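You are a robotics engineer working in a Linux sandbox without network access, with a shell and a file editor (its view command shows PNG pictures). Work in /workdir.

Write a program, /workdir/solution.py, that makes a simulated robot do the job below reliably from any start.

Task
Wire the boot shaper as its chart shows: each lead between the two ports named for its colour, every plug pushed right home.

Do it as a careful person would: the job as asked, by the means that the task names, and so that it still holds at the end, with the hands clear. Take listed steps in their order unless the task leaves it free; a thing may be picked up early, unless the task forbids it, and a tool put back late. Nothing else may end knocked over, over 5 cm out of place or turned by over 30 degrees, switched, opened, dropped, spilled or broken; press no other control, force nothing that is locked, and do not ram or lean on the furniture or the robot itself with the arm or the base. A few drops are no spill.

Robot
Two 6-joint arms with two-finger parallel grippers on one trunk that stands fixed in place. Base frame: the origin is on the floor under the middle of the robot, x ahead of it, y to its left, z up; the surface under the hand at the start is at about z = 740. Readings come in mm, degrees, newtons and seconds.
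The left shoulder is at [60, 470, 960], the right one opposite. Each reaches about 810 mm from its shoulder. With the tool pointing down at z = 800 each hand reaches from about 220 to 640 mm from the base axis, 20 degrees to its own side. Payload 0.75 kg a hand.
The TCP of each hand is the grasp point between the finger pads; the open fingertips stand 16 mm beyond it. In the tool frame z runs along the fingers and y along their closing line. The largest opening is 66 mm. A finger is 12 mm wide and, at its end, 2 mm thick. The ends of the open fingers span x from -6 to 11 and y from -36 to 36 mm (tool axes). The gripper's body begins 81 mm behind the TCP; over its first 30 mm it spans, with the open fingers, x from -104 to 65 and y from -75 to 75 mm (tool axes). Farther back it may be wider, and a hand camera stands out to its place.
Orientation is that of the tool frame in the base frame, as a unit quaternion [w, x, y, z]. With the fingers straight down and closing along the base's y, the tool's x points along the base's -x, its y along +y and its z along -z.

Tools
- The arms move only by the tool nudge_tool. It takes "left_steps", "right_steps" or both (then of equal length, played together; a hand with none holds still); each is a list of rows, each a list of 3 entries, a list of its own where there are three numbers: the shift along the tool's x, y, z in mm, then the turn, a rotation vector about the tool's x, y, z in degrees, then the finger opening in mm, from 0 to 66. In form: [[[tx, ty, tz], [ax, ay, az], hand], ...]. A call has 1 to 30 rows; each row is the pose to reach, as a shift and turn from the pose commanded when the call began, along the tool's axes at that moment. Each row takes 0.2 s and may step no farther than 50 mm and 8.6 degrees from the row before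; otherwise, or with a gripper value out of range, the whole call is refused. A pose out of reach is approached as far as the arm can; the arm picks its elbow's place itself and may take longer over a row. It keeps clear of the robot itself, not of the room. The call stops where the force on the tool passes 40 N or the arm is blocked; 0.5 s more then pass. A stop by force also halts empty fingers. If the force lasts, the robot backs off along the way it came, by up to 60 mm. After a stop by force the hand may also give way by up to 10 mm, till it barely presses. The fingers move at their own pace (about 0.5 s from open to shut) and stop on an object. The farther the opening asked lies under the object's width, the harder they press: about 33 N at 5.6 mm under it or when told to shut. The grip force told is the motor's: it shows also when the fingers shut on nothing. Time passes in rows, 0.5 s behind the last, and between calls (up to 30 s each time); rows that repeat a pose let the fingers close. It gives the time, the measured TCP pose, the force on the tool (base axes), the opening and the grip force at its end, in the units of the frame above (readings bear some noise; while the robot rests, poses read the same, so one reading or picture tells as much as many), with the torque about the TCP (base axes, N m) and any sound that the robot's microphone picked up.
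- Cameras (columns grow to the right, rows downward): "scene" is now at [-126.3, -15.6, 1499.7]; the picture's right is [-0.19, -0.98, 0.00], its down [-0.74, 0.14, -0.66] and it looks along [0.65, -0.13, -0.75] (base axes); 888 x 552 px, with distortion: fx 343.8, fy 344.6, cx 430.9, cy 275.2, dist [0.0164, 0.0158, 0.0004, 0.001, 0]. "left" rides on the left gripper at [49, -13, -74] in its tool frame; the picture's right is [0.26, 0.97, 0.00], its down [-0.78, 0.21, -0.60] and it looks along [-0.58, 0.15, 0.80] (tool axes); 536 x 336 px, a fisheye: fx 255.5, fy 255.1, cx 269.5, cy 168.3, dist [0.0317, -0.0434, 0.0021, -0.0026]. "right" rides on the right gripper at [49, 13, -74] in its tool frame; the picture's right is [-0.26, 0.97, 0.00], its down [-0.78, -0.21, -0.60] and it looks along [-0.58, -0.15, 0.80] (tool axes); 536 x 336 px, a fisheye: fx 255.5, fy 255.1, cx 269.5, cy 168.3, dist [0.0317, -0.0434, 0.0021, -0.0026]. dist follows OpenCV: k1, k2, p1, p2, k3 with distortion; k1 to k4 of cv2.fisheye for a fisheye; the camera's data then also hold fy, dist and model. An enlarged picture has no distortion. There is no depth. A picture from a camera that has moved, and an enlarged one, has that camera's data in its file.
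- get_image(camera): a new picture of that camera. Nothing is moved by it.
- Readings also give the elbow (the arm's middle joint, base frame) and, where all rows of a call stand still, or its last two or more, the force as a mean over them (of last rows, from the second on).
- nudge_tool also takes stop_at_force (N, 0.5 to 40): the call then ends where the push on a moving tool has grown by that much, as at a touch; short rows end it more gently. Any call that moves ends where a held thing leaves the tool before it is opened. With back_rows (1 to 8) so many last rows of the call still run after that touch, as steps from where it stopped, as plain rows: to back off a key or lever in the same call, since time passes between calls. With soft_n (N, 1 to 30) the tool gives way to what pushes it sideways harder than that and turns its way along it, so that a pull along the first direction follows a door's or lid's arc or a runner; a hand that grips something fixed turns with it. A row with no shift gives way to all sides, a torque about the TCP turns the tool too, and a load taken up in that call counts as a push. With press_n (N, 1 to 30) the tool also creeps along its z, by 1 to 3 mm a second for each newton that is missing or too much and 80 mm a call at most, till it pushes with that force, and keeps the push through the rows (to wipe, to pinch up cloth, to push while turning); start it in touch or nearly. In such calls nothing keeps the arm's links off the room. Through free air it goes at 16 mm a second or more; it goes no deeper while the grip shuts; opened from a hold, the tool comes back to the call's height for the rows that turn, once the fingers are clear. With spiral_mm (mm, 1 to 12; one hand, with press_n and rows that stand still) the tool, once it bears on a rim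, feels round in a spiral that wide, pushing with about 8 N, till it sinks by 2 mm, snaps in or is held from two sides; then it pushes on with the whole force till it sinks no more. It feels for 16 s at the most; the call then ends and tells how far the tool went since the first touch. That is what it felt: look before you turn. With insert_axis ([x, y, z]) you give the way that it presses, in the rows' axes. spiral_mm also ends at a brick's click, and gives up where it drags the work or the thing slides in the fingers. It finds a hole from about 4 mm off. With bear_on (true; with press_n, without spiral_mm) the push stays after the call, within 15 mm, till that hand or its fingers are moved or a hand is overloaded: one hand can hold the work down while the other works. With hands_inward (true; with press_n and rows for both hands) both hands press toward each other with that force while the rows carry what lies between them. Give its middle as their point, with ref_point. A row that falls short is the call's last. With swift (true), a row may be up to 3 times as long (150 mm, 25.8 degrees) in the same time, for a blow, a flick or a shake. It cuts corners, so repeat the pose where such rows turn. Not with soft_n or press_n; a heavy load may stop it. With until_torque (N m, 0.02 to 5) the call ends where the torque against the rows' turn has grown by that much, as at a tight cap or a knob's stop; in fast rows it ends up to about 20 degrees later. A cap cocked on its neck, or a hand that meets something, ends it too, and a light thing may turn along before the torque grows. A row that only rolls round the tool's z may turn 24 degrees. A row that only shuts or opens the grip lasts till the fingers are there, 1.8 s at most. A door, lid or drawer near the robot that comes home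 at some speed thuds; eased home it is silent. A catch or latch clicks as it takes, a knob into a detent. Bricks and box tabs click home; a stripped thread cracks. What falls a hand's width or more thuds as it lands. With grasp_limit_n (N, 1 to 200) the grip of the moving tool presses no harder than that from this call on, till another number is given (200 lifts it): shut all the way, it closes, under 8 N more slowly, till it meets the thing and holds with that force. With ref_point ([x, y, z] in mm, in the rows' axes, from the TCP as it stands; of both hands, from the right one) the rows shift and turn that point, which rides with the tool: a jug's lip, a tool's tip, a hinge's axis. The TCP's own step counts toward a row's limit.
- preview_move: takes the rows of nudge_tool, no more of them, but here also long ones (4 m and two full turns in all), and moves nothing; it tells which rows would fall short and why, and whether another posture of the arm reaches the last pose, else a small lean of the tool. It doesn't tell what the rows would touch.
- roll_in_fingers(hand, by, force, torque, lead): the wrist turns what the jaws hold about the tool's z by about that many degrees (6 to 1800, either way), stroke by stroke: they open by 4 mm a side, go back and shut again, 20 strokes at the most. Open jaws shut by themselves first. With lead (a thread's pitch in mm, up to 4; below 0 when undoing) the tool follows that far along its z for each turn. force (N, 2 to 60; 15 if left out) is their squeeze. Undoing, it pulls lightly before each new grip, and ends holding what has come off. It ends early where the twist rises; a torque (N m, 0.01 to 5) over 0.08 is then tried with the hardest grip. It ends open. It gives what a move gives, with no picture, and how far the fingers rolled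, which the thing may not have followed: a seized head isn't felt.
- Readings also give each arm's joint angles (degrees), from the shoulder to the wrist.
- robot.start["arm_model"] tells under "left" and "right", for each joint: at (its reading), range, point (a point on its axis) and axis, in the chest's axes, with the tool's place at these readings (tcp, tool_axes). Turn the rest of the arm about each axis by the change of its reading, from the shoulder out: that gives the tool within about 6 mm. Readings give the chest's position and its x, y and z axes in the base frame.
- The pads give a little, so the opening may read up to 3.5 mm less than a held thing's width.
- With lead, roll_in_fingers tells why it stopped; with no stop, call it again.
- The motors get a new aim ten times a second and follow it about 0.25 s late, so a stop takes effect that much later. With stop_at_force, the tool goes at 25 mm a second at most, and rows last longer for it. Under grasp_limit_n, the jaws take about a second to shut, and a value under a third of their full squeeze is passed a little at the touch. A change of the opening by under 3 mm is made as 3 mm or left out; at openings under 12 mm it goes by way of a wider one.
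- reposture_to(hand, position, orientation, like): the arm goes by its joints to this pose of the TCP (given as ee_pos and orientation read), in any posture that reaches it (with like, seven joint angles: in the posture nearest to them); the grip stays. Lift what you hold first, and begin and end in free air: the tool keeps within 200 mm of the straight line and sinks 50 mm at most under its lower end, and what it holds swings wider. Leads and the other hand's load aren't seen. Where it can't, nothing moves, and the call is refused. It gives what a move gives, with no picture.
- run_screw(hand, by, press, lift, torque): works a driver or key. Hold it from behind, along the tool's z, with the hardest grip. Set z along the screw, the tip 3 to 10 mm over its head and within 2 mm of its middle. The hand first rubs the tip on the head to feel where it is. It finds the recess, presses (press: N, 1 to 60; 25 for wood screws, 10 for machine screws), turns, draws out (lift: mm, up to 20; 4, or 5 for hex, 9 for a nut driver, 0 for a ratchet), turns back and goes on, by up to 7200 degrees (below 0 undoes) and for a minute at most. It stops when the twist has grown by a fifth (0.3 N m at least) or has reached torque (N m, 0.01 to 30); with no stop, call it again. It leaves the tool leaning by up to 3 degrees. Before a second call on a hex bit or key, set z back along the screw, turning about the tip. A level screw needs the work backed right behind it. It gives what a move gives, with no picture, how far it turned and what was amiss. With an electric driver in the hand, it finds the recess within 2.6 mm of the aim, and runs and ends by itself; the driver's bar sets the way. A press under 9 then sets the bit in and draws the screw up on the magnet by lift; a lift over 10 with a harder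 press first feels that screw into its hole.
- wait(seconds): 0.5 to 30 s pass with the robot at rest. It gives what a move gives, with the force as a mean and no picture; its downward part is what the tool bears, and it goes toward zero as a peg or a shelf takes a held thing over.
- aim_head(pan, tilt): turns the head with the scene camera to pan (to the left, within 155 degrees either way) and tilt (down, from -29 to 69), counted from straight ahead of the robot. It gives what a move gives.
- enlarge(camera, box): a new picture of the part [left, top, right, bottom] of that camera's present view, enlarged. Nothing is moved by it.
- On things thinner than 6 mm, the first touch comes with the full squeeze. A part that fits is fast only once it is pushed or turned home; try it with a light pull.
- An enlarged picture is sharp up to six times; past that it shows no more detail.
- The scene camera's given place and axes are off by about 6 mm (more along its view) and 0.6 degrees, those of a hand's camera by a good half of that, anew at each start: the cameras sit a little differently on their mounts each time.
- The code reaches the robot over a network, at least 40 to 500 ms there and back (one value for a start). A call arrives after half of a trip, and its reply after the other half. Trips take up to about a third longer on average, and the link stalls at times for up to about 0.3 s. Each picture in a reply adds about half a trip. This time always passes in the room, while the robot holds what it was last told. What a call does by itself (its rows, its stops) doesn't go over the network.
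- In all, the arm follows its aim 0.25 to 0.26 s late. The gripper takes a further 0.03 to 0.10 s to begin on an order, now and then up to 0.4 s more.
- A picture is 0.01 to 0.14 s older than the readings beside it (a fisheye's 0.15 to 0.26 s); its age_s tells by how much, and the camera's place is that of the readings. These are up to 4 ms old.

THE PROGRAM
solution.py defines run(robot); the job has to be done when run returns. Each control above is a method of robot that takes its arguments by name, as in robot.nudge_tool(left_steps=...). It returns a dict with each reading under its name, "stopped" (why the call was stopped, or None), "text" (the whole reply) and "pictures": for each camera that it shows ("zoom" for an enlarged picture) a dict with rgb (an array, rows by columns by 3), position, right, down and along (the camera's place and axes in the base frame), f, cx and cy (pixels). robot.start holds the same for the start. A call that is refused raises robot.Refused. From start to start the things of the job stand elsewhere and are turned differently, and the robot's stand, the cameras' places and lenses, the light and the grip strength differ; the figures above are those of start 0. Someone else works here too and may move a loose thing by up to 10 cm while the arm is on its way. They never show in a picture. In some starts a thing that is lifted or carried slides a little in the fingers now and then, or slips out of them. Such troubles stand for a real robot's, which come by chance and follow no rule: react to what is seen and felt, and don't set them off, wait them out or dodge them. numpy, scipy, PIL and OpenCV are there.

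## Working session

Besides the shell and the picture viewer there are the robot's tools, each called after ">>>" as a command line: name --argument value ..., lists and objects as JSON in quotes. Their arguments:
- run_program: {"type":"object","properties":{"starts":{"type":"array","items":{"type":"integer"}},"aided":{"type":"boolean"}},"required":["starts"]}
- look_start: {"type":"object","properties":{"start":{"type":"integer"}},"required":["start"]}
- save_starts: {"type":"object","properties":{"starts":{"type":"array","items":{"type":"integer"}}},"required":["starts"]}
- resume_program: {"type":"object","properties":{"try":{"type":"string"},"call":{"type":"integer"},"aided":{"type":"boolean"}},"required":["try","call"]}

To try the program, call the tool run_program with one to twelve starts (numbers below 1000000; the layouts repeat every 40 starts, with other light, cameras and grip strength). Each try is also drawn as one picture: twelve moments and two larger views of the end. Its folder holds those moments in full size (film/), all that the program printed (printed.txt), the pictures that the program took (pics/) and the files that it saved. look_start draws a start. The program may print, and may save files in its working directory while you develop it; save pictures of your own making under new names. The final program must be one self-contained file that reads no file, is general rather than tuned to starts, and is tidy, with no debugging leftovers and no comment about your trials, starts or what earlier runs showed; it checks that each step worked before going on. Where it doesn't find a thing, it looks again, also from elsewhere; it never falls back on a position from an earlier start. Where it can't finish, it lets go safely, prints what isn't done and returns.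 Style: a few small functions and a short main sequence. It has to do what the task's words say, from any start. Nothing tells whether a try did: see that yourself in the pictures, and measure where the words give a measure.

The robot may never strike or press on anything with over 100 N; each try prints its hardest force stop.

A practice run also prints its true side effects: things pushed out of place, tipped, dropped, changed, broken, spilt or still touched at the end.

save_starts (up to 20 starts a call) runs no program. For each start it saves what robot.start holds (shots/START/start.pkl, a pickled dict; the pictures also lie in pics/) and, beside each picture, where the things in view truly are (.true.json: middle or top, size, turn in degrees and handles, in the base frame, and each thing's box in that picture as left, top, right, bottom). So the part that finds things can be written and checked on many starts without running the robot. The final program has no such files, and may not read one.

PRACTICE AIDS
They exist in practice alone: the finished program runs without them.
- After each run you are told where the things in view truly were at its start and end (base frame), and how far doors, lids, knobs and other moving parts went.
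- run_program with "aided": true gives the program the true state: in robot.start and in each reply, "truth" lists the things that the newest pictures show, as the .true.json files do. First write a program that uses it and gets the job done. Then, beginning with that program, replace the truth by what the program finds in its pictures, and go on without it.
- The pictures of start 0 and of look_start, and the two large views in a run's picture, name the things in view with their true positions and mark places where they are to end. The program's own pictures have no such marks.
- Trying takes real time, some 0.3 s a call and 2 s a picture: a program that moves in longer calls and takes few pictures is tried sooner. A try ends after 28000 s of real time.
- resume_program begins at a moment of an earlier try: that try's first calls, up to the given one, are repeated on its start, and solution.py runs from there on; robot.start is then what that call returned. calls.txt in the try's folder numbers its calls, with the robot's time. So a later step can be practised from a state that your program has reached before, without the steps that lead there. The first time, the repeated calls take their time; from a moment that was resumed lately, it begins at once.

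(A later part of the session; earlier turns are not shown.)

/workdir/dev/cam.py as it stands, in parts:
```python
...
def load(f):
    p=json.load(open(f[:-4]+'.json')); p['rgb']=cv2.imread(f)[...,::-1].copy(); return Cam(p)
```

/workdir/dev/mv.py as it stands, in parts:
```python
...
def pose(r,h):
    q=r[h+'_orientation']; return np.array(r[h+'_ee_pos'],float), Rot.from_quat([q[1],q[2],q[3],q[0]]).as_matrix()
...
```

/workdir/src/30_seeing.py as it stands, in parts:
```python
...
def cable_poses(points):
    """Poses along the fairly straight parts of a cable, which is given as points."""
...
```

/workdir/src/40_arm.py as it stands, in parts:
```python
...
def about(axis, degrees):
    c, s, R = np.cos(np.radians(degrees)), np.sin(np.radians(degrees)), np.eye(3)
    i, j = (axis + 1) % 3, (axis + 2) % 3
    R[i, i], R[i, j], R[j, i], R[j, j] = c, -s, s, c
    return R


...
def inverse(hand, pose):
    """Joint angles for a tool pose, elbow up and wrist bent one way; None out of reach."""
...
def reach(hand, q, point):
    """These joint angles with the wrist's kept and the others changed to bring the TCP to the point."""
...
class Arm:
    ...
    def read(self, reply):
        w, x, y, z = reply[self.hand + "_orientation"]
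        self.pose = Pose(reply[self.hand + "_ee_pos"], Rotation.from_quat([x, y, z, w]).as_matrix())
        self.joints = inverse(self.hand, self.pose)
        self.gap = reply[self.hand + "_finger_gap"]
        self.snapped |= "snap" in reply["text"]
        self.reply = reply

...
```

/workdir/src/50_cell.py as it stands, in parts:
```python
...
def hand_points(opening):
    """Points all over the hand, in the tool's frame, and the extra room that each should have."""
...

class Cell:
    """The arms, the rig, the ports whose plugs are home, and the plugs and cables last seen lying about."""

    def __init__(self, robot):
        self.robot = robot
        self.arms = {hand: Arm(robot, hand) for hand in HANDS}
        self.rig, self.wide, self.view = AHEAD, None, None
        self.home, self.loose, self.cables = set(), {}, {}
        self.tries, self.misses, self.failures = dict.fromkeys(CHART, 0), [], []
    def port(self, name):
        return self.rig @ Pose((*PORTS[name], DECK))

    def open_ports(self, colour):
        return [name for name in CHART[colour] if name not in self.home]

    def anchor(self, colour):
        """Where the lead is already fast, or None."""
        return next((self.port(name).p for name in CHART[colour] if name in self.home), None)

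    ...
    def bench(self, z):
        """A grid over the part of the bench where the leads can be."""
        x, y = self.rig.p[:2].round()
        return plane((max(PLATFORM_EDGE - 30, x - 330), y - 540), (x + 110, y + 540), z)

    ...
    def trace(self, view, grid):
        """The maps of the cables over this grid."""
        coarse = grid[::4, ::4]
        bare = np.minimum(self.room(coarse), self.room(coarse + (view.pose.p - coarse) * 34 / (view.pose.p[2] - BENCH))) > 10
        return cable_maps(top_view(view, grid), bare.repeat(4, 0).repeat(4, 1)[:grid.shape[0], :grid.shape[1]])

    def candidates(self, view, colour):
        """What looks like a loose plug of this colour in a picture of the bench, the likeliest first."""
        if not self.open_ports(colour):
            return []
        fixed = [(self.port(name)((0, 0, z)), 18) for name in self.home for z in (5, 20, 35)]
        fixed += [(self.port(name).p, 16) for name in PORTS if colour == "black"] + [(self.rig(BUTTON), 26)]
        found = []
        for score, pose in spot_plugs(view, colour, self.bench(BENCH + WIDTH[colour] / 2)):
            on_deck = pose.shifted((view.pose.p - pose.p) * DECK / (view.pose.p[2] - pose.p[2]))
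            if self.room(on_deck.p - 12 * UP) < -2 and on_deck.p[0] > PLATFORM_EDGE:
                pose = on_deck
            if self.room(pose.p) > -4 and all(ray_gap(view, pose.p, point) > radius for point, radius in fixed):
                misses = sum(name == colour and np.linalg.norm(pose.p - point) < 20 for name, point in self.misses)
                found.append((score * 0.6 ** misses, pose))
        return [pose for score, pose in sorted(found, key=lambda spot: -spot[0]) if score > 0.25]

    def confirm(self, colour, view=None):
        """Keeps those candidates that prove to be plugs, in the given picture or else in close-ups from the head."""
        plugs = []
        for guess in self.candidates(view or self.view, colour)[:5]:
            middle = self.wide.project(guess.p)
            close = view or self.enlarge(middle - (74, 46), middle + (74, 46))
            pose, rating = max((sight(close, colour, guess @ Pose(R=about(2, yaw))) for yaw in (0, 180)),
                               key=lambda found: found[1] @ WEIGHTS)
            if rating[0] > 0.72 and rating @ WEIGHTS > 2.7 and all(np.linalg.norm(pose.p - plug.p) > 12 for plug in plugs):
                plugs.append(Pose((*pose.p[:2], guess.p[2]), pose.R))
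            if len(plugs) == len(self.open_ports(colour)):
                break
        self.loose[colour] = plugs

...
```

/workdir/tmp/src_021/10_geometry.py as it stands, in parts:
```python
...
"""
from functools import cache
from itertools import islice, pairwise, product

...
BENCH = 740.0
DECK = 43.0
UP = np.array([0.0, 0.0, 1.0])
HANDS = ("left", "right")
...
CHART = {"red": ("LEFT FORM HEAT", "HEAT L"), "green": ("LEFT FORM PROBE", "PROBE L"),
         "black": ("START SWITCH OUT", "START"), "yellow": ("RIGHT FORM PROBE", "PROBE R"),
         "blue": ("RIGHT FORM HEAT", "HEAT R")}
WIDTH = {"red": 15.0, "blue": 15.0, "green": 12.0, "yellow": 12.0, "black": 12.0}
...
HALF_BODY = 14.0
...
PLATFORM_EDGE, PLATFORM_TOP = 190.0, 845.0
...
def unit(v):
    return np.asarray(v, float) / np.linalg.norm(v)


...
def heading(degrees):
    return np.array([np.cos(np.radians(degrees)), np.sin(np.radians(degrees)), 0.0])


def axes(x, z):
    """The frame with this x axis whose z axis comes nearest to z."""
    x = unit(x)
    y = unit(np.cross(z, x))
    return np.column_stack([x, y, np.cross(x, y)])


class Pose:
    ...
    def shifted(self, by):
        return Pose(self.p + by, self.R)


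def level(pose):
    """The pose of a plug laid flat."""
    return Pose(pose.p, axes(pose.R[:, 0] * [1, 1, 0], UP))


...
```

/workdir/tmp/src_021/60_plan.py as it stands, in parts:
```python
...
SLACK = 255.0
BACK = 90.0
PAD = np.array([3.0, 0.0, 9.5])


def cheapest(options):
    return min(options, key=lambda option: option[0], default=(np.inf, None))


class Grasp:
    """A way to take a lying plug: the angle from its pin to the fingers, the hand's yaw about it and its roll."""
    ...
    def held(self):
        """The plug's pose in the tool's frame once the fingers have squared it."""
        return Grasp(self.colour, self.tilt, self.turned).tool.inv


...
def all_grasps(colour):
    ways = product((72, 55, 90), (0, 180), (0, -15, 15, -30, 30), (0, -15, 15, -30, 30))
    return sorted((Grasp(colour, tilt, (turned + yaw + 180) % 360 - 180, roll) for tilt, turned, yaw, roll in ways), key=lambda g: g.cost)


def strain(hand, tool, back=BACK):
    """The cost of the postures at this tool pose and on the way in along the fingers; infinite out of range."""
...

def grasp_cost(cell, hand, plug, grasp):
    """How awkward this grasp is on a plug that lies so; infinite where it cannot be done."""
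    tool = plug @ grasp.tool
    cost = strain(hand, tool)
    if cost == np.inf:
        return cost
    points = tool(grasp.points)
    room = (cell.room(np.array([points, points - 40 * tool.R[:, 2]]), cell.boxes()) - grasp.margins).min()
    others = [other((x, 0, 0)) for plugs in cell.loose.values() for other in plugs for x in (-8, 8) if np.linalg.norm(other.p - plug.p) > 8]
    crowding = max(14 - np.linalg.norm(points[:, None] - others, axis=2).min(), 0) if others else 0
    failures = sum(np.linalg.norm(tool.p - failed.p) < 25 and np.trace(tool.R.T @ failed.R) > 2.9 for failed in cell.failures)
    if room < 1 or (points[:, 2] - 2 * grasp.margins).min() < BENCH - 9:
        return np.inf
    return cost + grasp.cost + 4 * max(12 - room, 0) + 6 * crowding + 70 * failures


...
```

```bash
cd /workdir; python - <<'E'
s=open('src/50_cell.py').read()
s=s.replace('''class Cell:''','''def at_height(view, points, z):
    """Where the lines of sight to these points have this height."""
    return points + (view.pose.p - points) * (z - points[..., 2:]) / (view.pose.p[2] - points[..., 2:])


class Cell:''')
s=s.replace("self.room(coarse + (view.pose.p - coarse) * 34 / (view.pose.p[2] - BENCH))","self.room(at_height(view, coarse, BENCH + 35))")
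s=s.replace("on_deck = pose.shifted((view.pose.p - pose.p) * DECK / (view.pose.p[2] - pose.p[2]))","on_deck = Pose(at_height(view, pose.p, pose.p[2] + DECK), pose.R)")
s=s.replace("Pose((*pose.p[:2], guess.p[2]), pose.R)","Pose(at_height(close, pose.p, guess.p[2]), pose.R)")
open('src/50_cell.py','w').write(s)

s=open('src/60_plan.py').read()
a=s.index('def grasp_cost')
s=s[:a]+'''def grasp_cost(cell, hand, target, grasp):
    """How awkward this grasp is on a plug, or a piece of cable, that lies so; infinite where it cannot be done."""
    tool = target @ grasp.tool
    cost = strain(hand, tool)
    if cost == np.inf:
        return cost
    points = tool(grasp.points)
    room = (cell.room(np.array([points, points - 40 * tool.R[:, 2]])) - grasp.margins).min()
    if room < 1 or (points[:, 2] - 2 * grasp.margins).min() < BENCH - 9:
        return np.inf
    others = [other((x, 0, 0)) for plugs in cell.loose.values() for other in plugs for x in (-8, 8)
              if np.linalg.norm(other.p - target.p) > 8]
    crowding = max(14 - np.linalg.norm(points[:, None] - others, axis=2).min(), 0) if others else 0
    failures = sum(np.linalg.norm(tool.p - failed.p) < 25 and np.trace(tool.R.T @ failed.R) > 2.9 for failed in cell.failures)
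    return cost + grasp.cost + 4 * max(12 - room, 0) + 6 * crowding + 70 * failures


def upright(disc, azimuth, gap=0.0):
    """A plug's pose over a port, its upper face toward a hand that points this way; at gap 0 it is home."""
    return Pose(disc((0, 0, HALF_BODY + gap)), axes(-disc.R[:, 2], -heading(azimuth)))


def stance(cell, hand, port, held):
    """The cost and azimuth of the best way for this hand to put a plug, held so, into the port."""
    (points, margins), best = hand_points(28.0), (np.inf, None)
    for azimuth in range(-130, 131, 5):
        tool = upright(cell.port(port), azimuth) @ held.inv
        cost = strain(hand, tool, 110.0)
        if cost < np.inf:
            clear = (cell.room(tool(points)) - margins)[points[:, 2] < -10].min()
            cost += 3 * max(70 - inverse(hand, tool)[2], 0) + 3 * max(10 - clear, 0) + abs(azimuth) / 5
            best = cheapest([best, (cost if clear > -3 else np.inf, azimuth)])
    return best


def distance(a, b):
    """On the level."""
    return np.hypot(*(a - b)[:2])


def trailing(cell, plug, point):
    """Where a loose plug comes to lie when its mate is carried to the point, and the cost of that."""
    way = (plug.p - point) * (1, 1, 0)
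    drag = max(np.linalg.norm(way) - SLACK, 0)
    end = Pose(plug.p - drag * unit(way), axes(way, UP))
    snags = drag > 0 and cell.room(np.linspace(plug.p, end.p, 8)[1:]).min() < 10
    return end, 0.15 * drag + 70 * snags + 0.2 * max(200 - np.linalg.norm(way), 0)


class Plan:
    """Weighs what to do next with a lead: put a plug into a port, or first bring it to where that can be done.

    A move is a hand, what it takes, the grasp and the goal, which is a port's name or a pose on the bench.
    """

    def __init__(self, cell, colour):
        self.cell, self.colour, self.ports, self.anchor = cell, colour, cell.open_ports(colour), cell.anchor(colour)
        self.standard = Grasp(colour)
        stances = {(hand, port): stance(cell, hand, port, self.standard.held())[0] for hand in HANDS for port in self.ports}
        self.stances = {key: cost for key, cost in stances.items() if cost < np.inf}

    def insertions(self, plug, grasps):
        """The cost and the move for each way to take this plug straight to a port."""
        takes = {hand: cheapest((grasp_cost(self.cell, hand, plug, grasp), grasp) for grasp in grasps)
                 for hand in {hand for hand, _ in self.stances}}
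        return [(cost + takes[hand][0], (hand, plug, takes[hand][1], port)) for (hand, port), cost in self.stances.items()]

    def takes(self, target):
        """The cheapest workable grasp of each kind."""
        kinds = {}
        for grasp, hand in product(all_grasps(self.colour), HANDS):
            kind = hand, grasp.tilt, grasp.turned
            if grasp.cost < kinds.get(kind, (np.inf,))[0]:
                kinds[kind] = cheapest([kinds.get(kind, (np.inf,)), (grasp_cost(self.cell, hand, target, grasp), hand, grasp)])
        return [take for take in kinds.values() if take[0] < np.inf]

    def outlook(self, mate, port):
        """What it costs the mate that the other plug goes into this port."""
        if mate is None:
            return 0.0
        end, cost = trailing(self.cell, mate, self.cell.port(port).p)
        return cost + 1.5 * max(40 - self.cell.room(end.p), 0)

    def readiness(self, pose, mate):
        """The cost of going on from a plug laid so, which its cable may swing either way."""
        detour = 140 + 0.25 * min(abs(pose.p[1] - self.cell.port(port).p[1]) for port in self.ports)
        outlooks = {port: self.outlook(mate, port) for port in self.ports}
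        costs = [min([detour] + [cost + outlooks[move[3]] for cost, move in self.insertions(pose @ Pose(R=about(2, yaw)), [self.standard])])
                 for yaw in (-40, -20, 0, 20, 40)]
        return np.average(costs, weights=(1, 2, 3, 2, 1))

    def free_points(self, room):
        """Points of the bench that have this much room and that the lead can reach."""
        grid = self.cell.bench(BENCH + WIDTH[self.colour] / 2)[:-170:22, ::30].reshape(-1, 3)
        grid = grid[(self.cell.room(grid) > room) & (grid[:, 0] > max(PLATFORM_EDGE + 80, self.cell.rig.p[0] - 280))]
        return [point for point in grid if self.anchor is None or distance(point, self.anchor) < SLACK]

    def relocation(self, plug, mate, limit):
        """The best way, under this cost, to lay the plug down where it can be taken for a port."""
        cell, takes, places, best = self.cell, self.takes(plug), [], (limit, None)
        others = [other.p for plugs in cell.loose.values() for other in plugs if other is not plug]
        for point in self.free_points(45) if takes else ():
            end, cost = trailing(cell, mate or plug @ Pose((-240, 0, 0)), point)
            tail = end.p if self.anchor is None else self.anchor
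            cost = cost if self.anchor is None else 0.4 * max(215 - distance(point, tail), 0)
            cost += 0.04 * distance(point, plug.p) + sum(1.5 * max(70 - distance(point, other), 0) for other in others)
            cost += 1.0 * max(50 - distance(point, plug.p), 0) + 0.5 * max(80 - cell.room(point), 0)
            places.append((cost, Pose(point, axes((point - tail) * (1, 1, 0), UP)), end if mate else None))
        for cost, place, end in sorted(places, key=lambda place: place[0]):
            if cost + min(take[0] for take in takes) > best[0]:
                break
            cost += self.readiness(place, end)
            for (take, hand, grasp), yaw in product(takes, (0, -25, 25, -50, 50)):
                if cost + take + 0.5 * abs(yaw) < best[0]:
                    laid = place @ Pose(R=about(2, yaw))
                    laying = grasp_cost(cell, hand, laid, Grasp(self.colour, grasp.tilt, grasp.turned))
                    best = cheapest([best, (cost + take + 0.5 * abs(yaw) + laying, (hand, plug, grasp, laid))])
        return best

    def plug_move(self):
        """The best move of one of the loose plugs, or None."""
        plugs, best = self.cell.loose[self.colour], (LIMIT, None)
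        pairs = [(plug, next((other for other in plugs if other is not plug), None)) for plug in plugs]
        for plug, mate in pairs:
            for cost, move in self.insertions(plug, [grasp for grasp in all_grasps(self.colour) if grasp.insertable]):
                best = cheapest([best, (cost + self.outlook(mate, move[3]), move)])
        toll = 90 + 15 * self.cell.tries[self.colour]
        for plug, mate in pairs:
            cost, move = self.relocation(plug, mate, best[0] - toll)
            best = (cost + toll, move) if move else best
        return best[1]

    def tug(self):
        """A move that takes the cable near an end that is hidden or hemmed in, and draws that end into the open; or None."""
        cell, best = self.cell, (np.inf, None)
        points = cell.bench(BENCH + WIDTH[self.colour] / 2)[cell.cables[self.colour] > 0]
        if not len(points):
            return None
        if cell.loose[self.colour]:
            end = cell.loose[self.colour][cell.tries[self.colour] % len(cell.loose[self.colour])].p
        else:
            end = points[cell.room(points).argmin() if self.anchor is None else np.linalg.norm(points - self.anchor, axis=1).argmax()]
        shifts = sorted((point - end for point in self.free_points(70) if distance(point, end) > 70), key=np.linalg.norm)[:12]
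        for piece in sorted(cable_poses(points), key=lambda piece: distance(piece.p, end)):
            far = 0.6 * abs(distance(piece.p, end) - 50)
            for (take, hand, grasp), shift in product(self.takes(piece) if far < best[0] else (), shifts):
                laid, cost = piece.shifted(shift * (1, 1, 0)), far + take + 0.3 * np.linalg.norm(shift) + (90 - grasp.tilt)
                if cost < best[0] and (self.anchor is None or distance(laid.p, self.anchor) < max(distance(piece.p, self.anchor), 190)):
                    best = cheapest([best, (cost + grasp_cost(cell, hand, laid, grasp), (hand, piece, grasp, laid))])
        return best[1]
'''
s=s.replace("BACK = 90.0\n","BACK = 90.0\nLIMIT = 600.0\n")
open('src/60_plan.py','w').write(s)
E
cat > dev/t28.py <<'E'
# offline: play the planner on the layouts with a simple cable model
exec(open('dev/viz.py').read())
import sys,time
rigs=pickle.load(open('tmp/rigs2.pkl','rb')); rnd=np.random.default_rng(1)
class Rb: pass
yaw=lambda p:int(np.degrees(np.arctan2(p.R[1,0],p.R[0,0])))
f=lambda p:f"({p.p[0]:.0f},{p.p[1]:.0f},{yaw(p)})"
verbose='-v' in sys.argv; tot=[]
for s in [int(a) for a in sys.argv[1:] if a!='-v']:
    rb=Rb(); rb.start=pickle.load(open(f'shots/{s}/start.pkl','rb')); c=Cell(rb); c.rig=Pose(*rigs[s])
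    T=json.load(open(glob.glob(f'shots/{s}/pics/*scene*.true.json')[0])); T=T if isinstance(T,list) else T.get('things',T)
    for col in CHART:
        P=[np.array(x['centre'],float) for x in T if x['name']==col+' plug']
        if len(P)==1: P.append(P[0]+(0,280*(1 if (P[0][1]-c.rig.p[1])*(1 if col in('red','black') else -1)<250 else -1)*(1 if col in('red','black') else -1),0))
        c.loose[col]=[Pose(a,axes((a-b)*(1,1,0),UP)@about(2,rnd.uniform(-15,15))) for a,b in (P,P[::-1])] if P else []
    line=f'{s} rig {c.rig.p[:2].astype(int)}'; t=time.time()
    for col in ('red','blue','yellow','green','black'):
        out=''
        if not c.loose[col]: c.home|=set(CHART[col]); continue
        while c.open_ports(col) and c.tries[col]<8:
            m=Plan(c,col).plug_move(); c.tries[col]+=1
            if m is None:
                out+='X'; 
                if verbose: print('    stuck',col,[f(p) for p in c.loose[col]])
                p=c.loose[col][0]; q=min(Plan(c,col).free_points(70),key=lambda q:distance(q,p.p)); p.p=q; continue
            h,p,g,goal=m; mate=next((o for o in c.loose[col] if o is not p),None)
            if verbose: print('   ',col,h,f(p),f"t{g.tilt}/{g.turned} c{g.cost:.0f} ->",goal if isinstance(goal,str) else f(goal))
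            pt=c.port(goal).p if isinstance(goal,str) else goal.p; c.loose[col]=[]
            if mate:
                e=trailing(c,mate,pt)[0]; e=e@Pose(R=about(2,rnd.uniform(-35,35)))
                while c.room(e.p)<8: e=e.shifted((np.sign(c.rig.p[0]-130-e.p[0])*5,2,0))
                c.loose[col]=[e]
            if isinstance(goal,str): c.home.add(goal); out+='I'
            else:
                tail=e.p if mate else c.anchor(col); c.loose[col].append(Pose(pt+np.r_[rnd.normal(size=2)*12,0],axes((pt-tail)*(1,1,0),UP)@about(2,rnd.uniform(-35,35)))); out+='r'
        line+=f' {col[:3]} {out}'; tot.append(out); c.home|=set(CHART[col]); c.loose[col]=[]
    print(line,'%.0fs'%(time.time()-t),flush=True)
print('reloc',sum(o.count('r') for o in tot),'stuck',sum(o.count('X') for o in tot),'unfinished',sum(o.count('I')<2 for o in tot))
E
python dev/t28.py 0 7 -v
```

```text
    red left (387,353,105) t55/0 c0 -> LEFT FORM HEAT
    red left (464,67,-94) t90/0 c22 -> (313,153,-159)
    red left (320,144,-139) t55/0 c0 -> HEAT L
    blue right (379,-193,112) t55/0 c0 -> HEAT R
    blue right (492,-422,-112) t90/0 c0 -> (313,-237,-163)
    blue right (320,-237,-169) t55/0 c0 -> RIGHT FORM HEAT
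    yellow right (326,-506,-75) t55/0 c0 -> RIGHT FORM PROBE
    yellow right (277,-245,148) t55/0 c0 -> PROBE R
    green right (376,-324,-94) t55/0 c0 -> PROBE L
    green left (462,-58,-158) t90/180 c58 -> (335,153,167)
    green left (335,150,141) t55/0 c13 -> LEFT FORM PROBE
    black left (251,-7,-93) t55/0 c36 -> START SWITCH OUT
    black left (279,192,138) t55/0 c0 -> START
0 rig [533 -57] red IrI blu IrI yel II gre IrI bla II 2s
    red left (456,252,-104) t55/0 c0 -> HEAT L
    red left (568,477,105) t90/180 c0 -> (359,261,171)
    red left (367,269,173) t55/0 c0 -> LEFT FORM HEAT
    blue right (525,-210,-78) t55/0 c26 -> RIGHT FORM HEAT
    blue left (520,60,105) t55/180 c0 -> (381,-99,134)
    blue right (383,-98,-175) t55/0 c26 -> HEAT R
    yellow right (369,-364,-88) t55/0 c0 -> RIGHT FORM PROBE
    yellow right (347,-97,-179) t90/0 c0 -> (403,-69,164)
    yellow right (402,-80,164) t90/0 c0 -> (359,-69,166)
    yellow left (360,-69,142) t72/180 c0 -> (513,81,112)
    yellow left (520,92,133) t72/180 c13 -> (491,51,121)
    yellow left (481,60,100) t55/180 c13 -> (513,111,110)
    yellow left (524,98,135) t55/180 c13 -> (491,51,96)
    yellow left (491,36,105) t72/180 c0 -> (513,81,112)
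    green right (339,-277,-103) t90/0 c0 -> (403,-99,-73)
    green left (405,-105,-63) t55/0 c13 -> PROBE L
    green left (395,17,-122) t55/0 c13 -> LEFT FORM PROBE
    black left (330,386,105) t55/0 c0 -> START
    black left (451,134,-156) t90/0 c13 -> (381,231,151)
    black left (384,246,179) t55/0 c26 -> START SWITCH OUT
7 rig [601 111] red IrI blu IrI yel Irrrrrrr gre rII bla IrI 4s
reloc 14 stuck 0 unfinished 1
```

```bash
cd /workdir; python - <<'E'
s=open('src/60_plan.py').read()
a=s.index('class Plan:'); b=s.index('    def tug(self):')
s=s[:a]+'''Move = namedtuple("Move", "hand target grasp place port")


class Plan:
    """Weighs what to do next with a lead.

    In a move, a hand takes a plug or the cable, and goes to a place on the bench, to a port, or by the one to the other.
    """

    def __init__(self, cell, colour):
        self.cell, self.colour, self.ports, self.anchor = cell, colour, cell.open_ports(colour), cell.anchor(colour)
        self.square = {(tilt, turned): Grasp(colour, tilt, turned) for tilt, turned in product(TILTS, (0, 180))}
        stances = {(hand, port): stance(cell, hand, port, Grasp(colour).held())[0] for hand in HANDS for port in self.ports}
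        self.stances = {key: cost for key, cost in stances.items() if cost < np.inf}

    def takes(self, target):
        """The cost, hand and grasp of the cheapest workable grasp of each kind."""
        kinds = {}
        for grasp, hand in product(all_grasps(self.colour), HANDS):
            kind = hand, grasp.tilt, grasp.turned, grasp.insertable
            best = kinds.get(kind, (np.inf,))
            if grasp.cost < best[0]:
                kinds[kind] = cheapest([best, (grasp_cost(self.cell, hand, target, grasp), hand, grasp)])
        return [take for take in kinds.values() if take[0] < np.inf]

    def onward(self, hand, mate):
        """The cost and name of the best port for a plug in this hand, with what that does to the mate."""
        ways = []
        for port in self.ports:
            cost = self.stances.get((hand, port), np.inf)
            if mate:
                end, drag = trailing(self.cell, mate, self.cell.port(port).p)
                cost += drag + 1.5 * max(40 - self.cell.room(end.p), 0)
            ways.append((cost, port))
        return cheapest(ways)

    def free_points(self, room):
        """Points of the bench that have this much room and that the lead can reach."""
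        grid = self.cell.bench(BENCH + WIDTH[self.colour] / 2)[:-170:22, ::30].reshape(-1, 3)
        grid = grid[(self.cell.room(grid) > room) & (grid[:, 0] > max(PLATFORM_EDGE + 80, self.cell.rig.p[0] - 280))]
        return [point for point in grid if self.anchor is None or distance(point, self.anchor) < SLACK]

    def places(self, plug, mate):
        """The cost of bringing the plug to each free point, its pose there in line with its cable, and the mate's."""
        others = [other.p for plugs in self.cell.loose.values() for other in plugs if other is not plug]
        for point in self.free_points(45):
            end, cost = trailing(self.cell, mate or plug @ Pose((-240, 0, 0)), point)
            tail = end.p if self.anchor is None else self.anchor
            cost = cost if self.anchor is None else 0.2 * max(200 - distance(point, tail), 0)
            cost += 0.08 * distance(point, plug.p) + 0.5 * max(80 - self.cell.room(point), 0)
            cost += sum(1.5 * max(70 - distance(point, other), 0) for other in others)
            yield cost, Pose(point, axes((point - tail) * (1, 1, 0), UP)), mate and end

    def pivot(self, hand, grasp, places):
        """The cost and pose of the best place to change from this grasp to the one for a port."""
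        best, grasps = (LIMIT, None), (self.square[grasp.tilt, 0], self.square[55, 0])
        for (cost, place, _), yaw in product(places, range(-105, 106, 15)):
            cost += 0.3 * abs(yaw) + (0 if self.anchor is None else max(distance(place.p, self.anchor) + 0.6 * abs(yaw) - SLACK, 0))
            if cost < best[0]:
                laid = place @ Pose(R=about(2, yaw))
                best = cheapest([best, (cost + max(grasp_cost(self.cell, hand, laid, way) for way in grasps), laid)])
        return best

    def readiness(self, place, mate):
        """The cost of going on from a plug laid here, which its cable may swing either way."""
        costs = np.full(3, 200 + 0.3 * min(abs(place.p[1] - self.cell.port(port).p[1]) for port in self.ports))
        for hand in {hand for hand, _ in self.stances}:
            takes = [min(grasp_cost(self.cell, hand, place @ Pose(R=about(2, yaw)), self.square[tilt, 0]) + PIVOT * (tilt > 55)
                         for tilt in (55, 90)) for yaw in (-30, 0, 30)]
            costs = np.minimum(costs, self.onward(hand, mate)[0] + np.array(takes))
        return costs.mean()

    def insertion(self, plug, mate, takes, places):
        """The best move that ends with this plug in a port."""
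        best = (LIMIT, None)
        for take, hand, grasp in takes:
            (cost, port), place = self.onward(hand, mate), None
            if not grasp.turned and take + cost < best[0]:
                if not grasp.insertable:
                    extra, place = self.pivot(hand, grasp, places)
                    cost += PIVOT + extra
                best = cheapest([best, (take + cost, Move(hand, plug, grasp, place, port))])
        return best

    def relocation(self, plug, takes, places, limit):
        """The best move, under this cost, that lays the plug where it is easier to take."""
        best = (limit, None)
        for cost, place, mate in places:
            if cost + min(take[0] for take in takes) < best[0] and distance(place.p, plug.p) > 50:
                cost += self.readiness(place, mate)
                for (take, hand, grasp), yaw in product(takes, (0, -25, 25, -50, 50)):
                    total, laid = cost + take + 0.5 * abs(yaw), place @ Pose(R=about(2, yaw))
                    if total < best[0]:
                        total += grasp_cost(self.cell, hand, laid, self.square[grasp.tilt, grasp.turned])
                        best = cheapest([best, (total, Move(hand, plug, grasp, laid, None))])
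        return best

    def plug_move(self):
        """The best move of one of the loose plugs, or None."""
        plugs, best, toll = self.cell.loose[self.colour], (LIMIT, None), 90 + 15 * self.cell.tries[self.colour]
        for plug in plugs:
            mate, takes = next((other for other in plugs if other is not plug), None), self.takes(plug)
            if takes:
                places = sorted(self.places(plug, mate), key=lambda place: place[0])
                best = cheapest([best, self.insertion(plug, mate, takes, places)])
                cost, move = self.relocation(plug, takes, places, best[0] - toll)
                best = (cost + toll, move) if move else best
        return best[1]

'''+s[b:]
s=s.replace("(hand, piece, grasp, laid))])","Move(hand, piece, grasp, laid, None))])")
s=s.replace("LIMIT = 600.0\n","TILTS = (72, 55, 90)\nPIVOT, LIMIT = 35.0, 600.0\n").replace("ways = product((72, 55, 90), (0, 180)","ways = product(TILTS, (0, 180)")
open('src/60_plan.py','w').write(s)
s=open('src/10_geometry.py').read()
s=s.replace("from functools import cache\nfrom itertools import islice, pairwise, product","from collections import namedtuple\nfrom functools import cache\nfrom itertools import pairwise, product")
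open('src/10_geometry.py','w').write(s)
s=open('dev/t28.py').read()
s=s.replace("h,p,g,goal=m;","h,p,g,place,port=m; goal=port or place;").replace("goal if isinstance(goal,str) else f(goal))","place and f(place),port)").replace("out+='I'","out+='P' if place else 'I'").replace("o.count('I')<2","o.count('I')+o.count('P')<2").replace("print('reloc',","print('pivots',sum(o.count('P') for o in tot),'reloc',")
open('dev/t28.py','w').write(s)
E
python dev/t28.py 7 -v; (python dev/t28.py $(seq 0 19) > tmp/p1.txt &  python dev/t28.py $(seq 20 39) > tmp/p2.txt; wait); cat tmp/p1.txt tmp/p2.txt
```

```text
    red left (562,528,69) t55/0 c0 -> None LEFT FORM HEAT
    red left (456,252,-114) t55/0 c13 -> None HEAT L
    blue right (525,-210,-101) t55/0 c49 -> None RIGHT FORM HEAT
    blue right (520,60,111) t55/0 c58 -> (425,-69,117) HEAT R
    yellow right (369,-364,-79) t55/0 c0 -> None RIGHT FORM PROBE
    yellow left (347,-97,161) t72/0 c71 -> (513,51,11) PROBE R
    green left (373,1,72) t90/0 c0 -> (403,21,32) PROBE L
    green left (472,-52,-100) t55/0 c22 -> None LEFT FORM PROBE
    black left (330,386,110) t55/0 c0 -> None START
    black left (451,134,157) t90/0 c26 -> (447,291,100) START SWITCH OUT
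7 rig [601 111] red II blu IP yel IP gre PI bla IP 4s
pivots 4 reloc 0 stuck 0 unfinished 0
0 rig [533 -57] red IP blu IP yel II gre IP bla II 2s
1 rig [596  44] red II blu II yel II gre PrP bla IP 3s
2 rig [578  54] red IP blu PXI yel II gre rPI bla II 4s
3 rig [537  -8] red II blu IP yel II gre IrI bla IP 2s
4 rig [577   0] red IP blu IXI yel II gre rPrP bla IP 3s
5 rig [536 103] red IXI blu IP yel II gre PI bla II 3s
6 rig [584  57] red II blu II yel II gre rIP bla IP 4s
7 rig [601 111] red II blu IrI yel IrP gre II bla IP 4s
8 rig [545 100] red IP blu II yel II gre rIP bla II 4s
9 rig [533 -44] red II blu IP yel II gre IrI bla IP 2s
10 rig [593 149] red II blu IP yel IP gre IP bla II 3s
11 rig [581  51] red II blu IP yel II gre rPP bla II 3s
12 rig [492 103] red IP blu IP yel PI gre II bla II 3s
13 rig [490  96] red IP blu II yel II gre IP bla II 2s
14 rig [532  57] red II blu II yel II gre rPP bla II 4s
15 rig [593  64] red II blu II yel II gre rPP bla IP 4s
16 rig [535  48] red IP blu II yel II gre rPI bla II 4s
17 rig [536  49] red IP blu II yel II gre rPP bla II 4s
18 rig [542  65] red II blu II yel II gre rPI bla II 4s
19 rig [475  51] red IP blu IP yel XII gre II bla PI 2s
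pivots 50 reloc 16 stuck 4 unfinished 0
20 rig [526 -49] red II blu II yel II gre IrI bla II 2s
21 rig [480  98] red IP blu II yel XII gre PP bla II 2s
22 rig [578 -51] red II blu IrI yel II gre IrP bla IP 3s
23 rig [544  45] red IP blu II yel II gre PP bla II 3s
24 rig [534 -52] red II blu IP yel II gre II bla IP 2s
25 rig [587  50] red IP blu II yel II gre rPP bla II 4s
26 rig [582  -1] red II blu II yel II gre rPP bla II 3s
27 rig [542   4] red II blu II yel II gre II bla II 2s
28 rig [592  -5] red II blu II yel II gre rPrI bla II 4s
29 rig [482  46] red II blu IP yel XII gre II bla II 2s
30 rig [529  54] red IP blu II yel II gre rPI bla IXI 4s
31 rig [545 -49] red II blu IP yel II gre IrI bla II 2s
32 rig [486  47] red II blu XII yel II gre IP bla II 3s
33 rig [598  53] red II blu II yel II gre rPI bla II 3s
34 rig [539 -36] red II blu IP yel II gre IrI bla IP 2s
35 rig [480 161] red II blu IP yel XII gre PI bla II 3s
36 rig [487  59] red II blu IP yel PI gre IP bla II 2s
37 rig [475  55] red IP blu IP yel PI gre PI bla II 2s
38 rig [536 142] red II blu II yel IP gre PP bla II 3s
39 rig [528  42] red II blu II yel II gre rPP bla II 3s
pivots 38 reloc 12 stuck 5 unfinished 0
```

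```bash
cd /workdir && ls && ls src dev
```

```text
build.sh
dev
mk.sh
mont.py
pics
runs
shots
solution.py
src
start0
stats.py
tmp
dev:
base.py
cam.py
cat.py
fr.py
fr2.py
fr3.py
head.py
kin.py
log.py
mv.py
only.py
scenes.py
seg.sh
sum.py
t1.py
t10.py
t11.py
t12.py
t13.py
t14.py
t15.py
t16.py
t17.py
t18.py
t2.py
t20.py
t21.py
t22.py
t23.py
t24.py
t25.py
t26.py
t27.py
t28.py
t3.py
t4.py
t5.py
t6.py
t7.py
t8.py
t9.py
viz.py
x1.py
x2.py
x3.py
x4.py
x5.py
x6.py
x7.py
x_common.py
x_pick.py

src:
10_geometry.py
20_fit.py
30_seeing.py
40_arm.py
50_cell.py
60_plan.py
70_act.py
90_main.py
```

```bash
cd /workdir && wc -l src/* && cat src/0* src/10* src/20*
```

```text
   97 src/10_geometry.py
  159 src/20_fit.py
  159 src/30_seeing.py
  184 src/40_arm.py
  157 src/50_cell.py
  225 src/60_plan.py
  122 src/70_act.py
   48 src/90_main.py
 1151 total
"""Wires the boot shaper: five leads, ten plugs, each pushed home in the port that the chart names.

Lengths are in mm. The rig's frame has its origin on the bench under the controller's START port.
A plug's frame has its origin in the middle of its body, x along the pin and z out of its upper face.
"""
from collections import namedtuple
from functools import cache
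from itertools import pairwise, product

import cv2
import numpy as np
from scipy import ndimage
from scipy.spatial.transform import Rotation

BENCH = 740.0
DECK = 43.0
UP = np.array([0.0, 0.0, 1.0])
HANDS = ("left", "right")

PORTS = {"LEFT FORM HEAT": (-3, 293), "LEFT FORM PROBE": (-3, 237), "HEAT L": (0, 113), "PROBE L": (0, 56.5),
         "START": (0, 0), "PROBE R": (0, -56.5), "HEAT R": (0, -113), "RIGHT FORM PROBE": (-3, -237),
         "RIGHT FORM HEAT": (-3, -293), "START SWITCH OUT": (-190, 0)}
CHART = {"red": ("LEFT FORM HEAT", "HEAT L"), "green": ("LEFT FORM PROBE", "PROBE L"),
         "black": ("START SWITCH OUT", "START"), "yellow": ("RIGHT FORM PROBE", "PROBE R"),
         "blue": ("RIGHT FORM HEAT", "HEAT R")}
WIDTH = {"red": 15.0, "blue": 15.0, "green": 12.0, "yellow": 12.0, "black": 12.0}
PIN = {"red": 30.0, "blue": 30.0, "green": 14.0, "yellow": 14.0, "black": 14.0}
HALF_BODY = 14.0
DISC_RADIUS = 12.5

# The rig's solid parts as (x from, x to, y from, y to, height): controller, its display, the chart, the switch and
# its button; then on either side a form's base, its boot and the end of the bench, where other things are kept.
SOLIDS = [(-37, 85, -145, 145, 41), (60, 90, -145, 145, 90), (165, 300, -215, 215, 330), (-280, -169, -30, 30, 41),
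          (-266, -224, -21, 21, 68)]
SOLIDS += [(x0, x1, *sorted((side * y0, side * y1)), top) for side in (-1, 1)
           for x0, x1, y0, y1, top in ((-41, 149, 204, 325, 41), (62, 155, 205, 420, 245), (-400, 300, 540, 900, 130))]
BUTTON = (-245, 0, 62)
PLATFORM_EDGE, PLATFORM_TOP = 190.0, 845.0


# ---------------------------------------------------------------- geometry

def unit(v):
    return np.asarray(v, float) / np.linalg.norm(v)


def turn(vector):
    """Rotation matrix of a rotation vector in degrees."""
    return Rotation.from_rotvec(np.asarray(vector, float), degrees=True).as_matrix()


def turn_vector(R):
    return Rotation.from_matrix(R).as_rotvec(degrees=True)


def angle(a, b):
    return np.degrees(np.arccos(np.clip(unit(a) @ unit(b), -1, 1)))


def heading(degrees):
    return np.array([np.cos(np.radians(degrees)), np.sin(np.radians(degrees)), 0.0])


def axes(x, z):
    """The frame with this x axis whose z axis comes nearest to z."""
    x = unit(x)
    y = unit(np.cross(z, x))
    return np.column_stack([x, y, np.cross(x, y)])


class Pose:
    def __init__(self, p=(0, 0, 0), R=np.eye(3)):
        self.p, self.R = np.array(p, float), np.array(R, float)

    def __call__(self, points):
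        return self.p + np.asarray(points, float) @ self.R.T

    def __matmul__(self, other):
        return Pose(self(other.p), self.R @ other.R)

    @property
    def inv(self):
        return Pose(-self.p @ self.R, self.R.T)

    def shifted(self, by):
        return Pose(self.p + by, self.R)


def level(pose):
    """The pose of a plug laid flat."""
    return Pose(pose.p, axes(pose.R[:, 0] * [1, 1, 0], UP))


def clearance(points, boxes):
    """How far each point stays outside all boxes, which are given as pairs of corners."""
    points = np.asarray(points)[..., None, :]
    return np.maximum(boxes[:, 0] - points, points - boxes[:, 1]).max(-1).min(-1)


# ---------------------------------------------------------------- pictures and outline fitting

class View:
    """A picture with its camera."""

    def __init__(self, picture):
        u, _, v = np.linalg.svd(np.column_stack([picture["right"], picture["down"], picture["along"]]))
        self.pose = Pose(picture["position"], u @ v)
        self.rgb = np.asarray(picture["rgb"], np.float32)
        self.f = np.array([picture["f"], picture.get("fy", picture["f"])])
        self.centre = np.array([picture["cx"], picture["cy"]])
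        self.dist = np.asarray(picture.get("dist", np.zeros(5)), float)
        self.fisheye = picture.get("model") == "fisheye"

    def project(self, points):
        c = self.pose.inv(points)
        k = self.dist
        if self.fisheye:
            r = np.hypot(c[..., 0], c[..., 1]) + 1e-9
            a = np.minimum(np.arctan2(r, c[..., 2]), 1.5)
            xy = c[..., :2] * (a * np.polyval(np.r_[k[3::-1], 1], a * a) / r)[..., None]
        else:
            xy = c[..., :2] / np.maximum(c[..., 2:], 1e-3)
            x, y = xy[..., 0], xy[..., 1]
            r2 = x * x + y * y
            tangential = np.stack([2 * k[2] * x * y + k[3] * (r2 + 2 * x * x), k[2] * (r2 + 2 * y * y) + 2 * k[3] * x * y], -1)
            xy = xy * np.polyval([k[4], k[1], k[0], 1], r2)[..., None] + tangential
        return xy * self.f + self.centre

    def shows(self, uv, margin=1):
        size = np.array(self.rgb.shape[1::-1])
        return np.all((uv >= margin) & (uv <= size - 1 - margin), -1)

    def sample(self, uv):
        uv = np.clip(uv, -10, 5000).astype(np.float32)
        return cv2.remap(self.rgb, uv[..., 0], uv[..., 1], cv2.INTER_CUBIC, borderMode=cv2.BORDER_REPLICATE).clip(0, 255)


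def tint(rgb, colour):
    """How much of this colour the pixels have, in grey levels."""
    r, g, b = np.moveaxis(rgb, -1, 0)
    return {"red": r - np.maximum(g, b) - np.maximum(g - b, 0), "green": g - np.maximum(r, b),
            "blue": b - np.maximum(r, g), "yellow": np.minimum(r, g) - b, "black": -(r + g + b) / 3}[colour]


def lathe(*profile):
    a = np.linspace(0, 2 * np.pi, 32, endpoint=False)
    return np.array([(x, r * np.cos(t), r * np.sin(t)) for x, r in profile for t in a])


def plug_shape(colour):
    """Convex parts of a plug, each with the colour that tells it from its ground (None for metal)."""
    corner, half, tip = 2.5, WIDTH[colour] / 2, HALF_BODY + PIN[colour]
    ball = np.array([unit(v) for v in product((0, 0.3, 0.6, 1), repeat=3) if max(v) == 1]) * corner
    body = np.vstack([(ball + np.array([HALF_BODY, half, half]) - corner) * s for s in product((-1, 1), repeat=3)])
    radius, blunt = (3.15, 1.7) if PIN[colour] > 20 else (1.7, 0.7)
    return [(body, colour), (lathe((HALF_BODY, radius), (tip - 2, radius), (tip, blunt)), None),
            (lathe((-HALF_BODY, 4.0), (-HALF_BODY - 10, 2.6)), "black")]


def finger_shape(gap, length=30.0):
    """The last stretch of both fingers in the tool's frame."""
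    wedge = [(3.2 + s * (5.1 + flare * d), gap / 2 + y + swell * d, 16 - d) for s in (-1, 1) for d in (0, length)
             for y, flare, swell in ((0.0, 0.31, 0.07), (3.3, 0.18, 0.5))]
    return [(np.array(wedge) * [1, s, 1], "black") for s in (-1, 1)]


DISC = [(lathe((0, DISC_RADIUS), (0, DISC_RADIUS))[:32] @ turn([0, 90, 0]).T, "black")]


def hull(view, points):
    uv = view.project(points).astype(np.float32)
    order = cv2.convexHull(uv, clockwise=False, returnPoints=False).ravel()
    return order, uv[order]


def outline(view, shape, pose, hiding=()):
    """Points on the shape's visible outline (shape's frame), their normals in the picture and their parts."""
    hulls = [hull(view, pose(part)) for part, _ in shape]
    covers = [uv for _, uv in hulls] + [hull(view, part)[1] for part in hiding]
    rows = []
    for k, (order, uv) in enumerate(hulls):
        corners = shape[k][0][np.r_[order, order[0]]]
        sides = np.roll(uv, -1, 0) - uv
        length = np.linalg.norm(sides, axis=1) + 1e-9
        ends = np.r_[0, np.cumsum(length)]
        for s in np.linspace(0, ends[-1], 110, endpoint=False):
            i = np.searchsorted(ends, s, side="right") - 1
            t = (s - ends[i]) / length[i]
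            at = uv[i] + t * sides[i]
            if all(cv2.pointPolygonTest(c, (float(at[0]), float(at[1])), True) < -1.5 for j, c in enumerate(covers) if j != k):
                rows.append(np.r_[corners[i] + t * (corners[i + 1] - corners[i]), sides[i, ::-1] * [1, -1] / length[i], k])
    rows = np.array(rows).reshape(-1, 6)
    rows = rows[view.shows(view.project(pose(rows[:, :3])), 3)]
    return rows[:, :3], rows[:, 3:5], rows[:, 5].astype(int)


def edge_profiles(view, uv, normals, colours, offsets):
    """Edge strength, 0 to 1, along each normal."""
    along = normals[:, ::-1] * [1, -1]
    line = uv[:, None] + offsets[:, None] * normals[:, None]
    rgb = sum(view.sample(line + s * along[:, None]) for s in (-1.5, 0, 1.5)) / 3
    level = ndimage.gaussian_filter1d(rgb.max(2), 4, axis=1) + 25
    slope = np.zeros(line.shape[:2])
    for colour in set(colours):
        rows = np.array([c == colour for c in colours])
        fall = -ndimage.gaussian_filter1d(tint(rgb[rows], colour or "black"), 1.6, axis=1, order=1)
        slope[rows] = np.maximum(fall, 0) if colour else np.abs(fall)
    slope /= level
    return slope / (ndimage.maximum_filter1d(slope, 9, axis=1) + 0.008)


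def moved(pose, step):
    return pose @ Pose(step[:3], turn(step[3:]))


def fit(view, shape, guess, spread, hiding=(), keep=None):
    """Moves the shape, within about spread (shifts and turns in its frame), onto the picture's edges.

    Returns its pose and, for each part, the share of its outline that lies on an edge.
    """
    spread = np.asarray(spread, float)
    state, shares = np.zeros(6), np.zeros(len(shape))
    random = np.random.default_rng(0)
    for starts, reach, blurs in ((150, 70, (8, 5, 3, 2, 1.2)), (20, 16, (3, 2, 1.2)), (1, 8, (1.2, 0.8))):
        pose = moved(guess, state * spread)
        points, normals, parts = outline(view, shape, pose, hiding)
        if keep is not None:
            kept = keep(points)
            points, normals, parts = points[kept], normals[kept], parts[kept]
        if len(points) < 12:
            return guess, np.zeros(len(shape))
        uv = view.project(pose(points))
        J = np.column_stack([((view.project(moved(guess, (state + 0.01 * e) * spread)(points)) - uv) * normals).sum(1) * 100
                             for e in np.eye(6)])
        offsets = np.arange(-reach, reach + 0.1, 0.5)
        strength = edge_profiles(view, uv, normals, [shape[k][1] for k in parts], offsets)
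        index = np.arange(len(points))
        steps = random.normal(size=(starts, 6)) * random.random((starts, 1)) * (1.3 if reach > 20 else 0.2)
        steps[0] = 0

        def cell(steps):
            return np.clip(np.round((steps @ J.T + reach) * 2).astype(int), 0, len(offsets) - 1)

        for blur in blurs:
            mass = ndimage.gaussian_filter1d(strength ** 3, 2 * blur, axis=1, mode="constant") + 1e-6
            aim = ndimage.gaussian_filter1d(strength ** 3 * offsets, 2 * blur, axis=1, mode="constant") / mass
            for _ in range(5):
                at = cell(steps)
                weight = mass[index, at] / blur
                normal = np.einsum("sk,ki,kj->sij", weight, J, J, optimize=True) + np.eye(6)
                steps = np.linalg.solve(normal, ((weight * aim[index, at]) @ J - state)[..., None])[..., 0]
        found = ndimage.maximum_filter1d(strength, 3, axis=1)[index, cell(steps)]
        best = np.argmax((found ** 2).sum(1) - 1.5 * ((state + steps) ** 2).sum(1))
        state = state + steps[best]
        shares = np.array([(found[best][parts == k] > 0.5).sum() / max((parts == k).sum(), 1) for k in range(len(shape))])
    return moved(guess, state * spread), sharescat: 'src/0*': No such file or directory
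```

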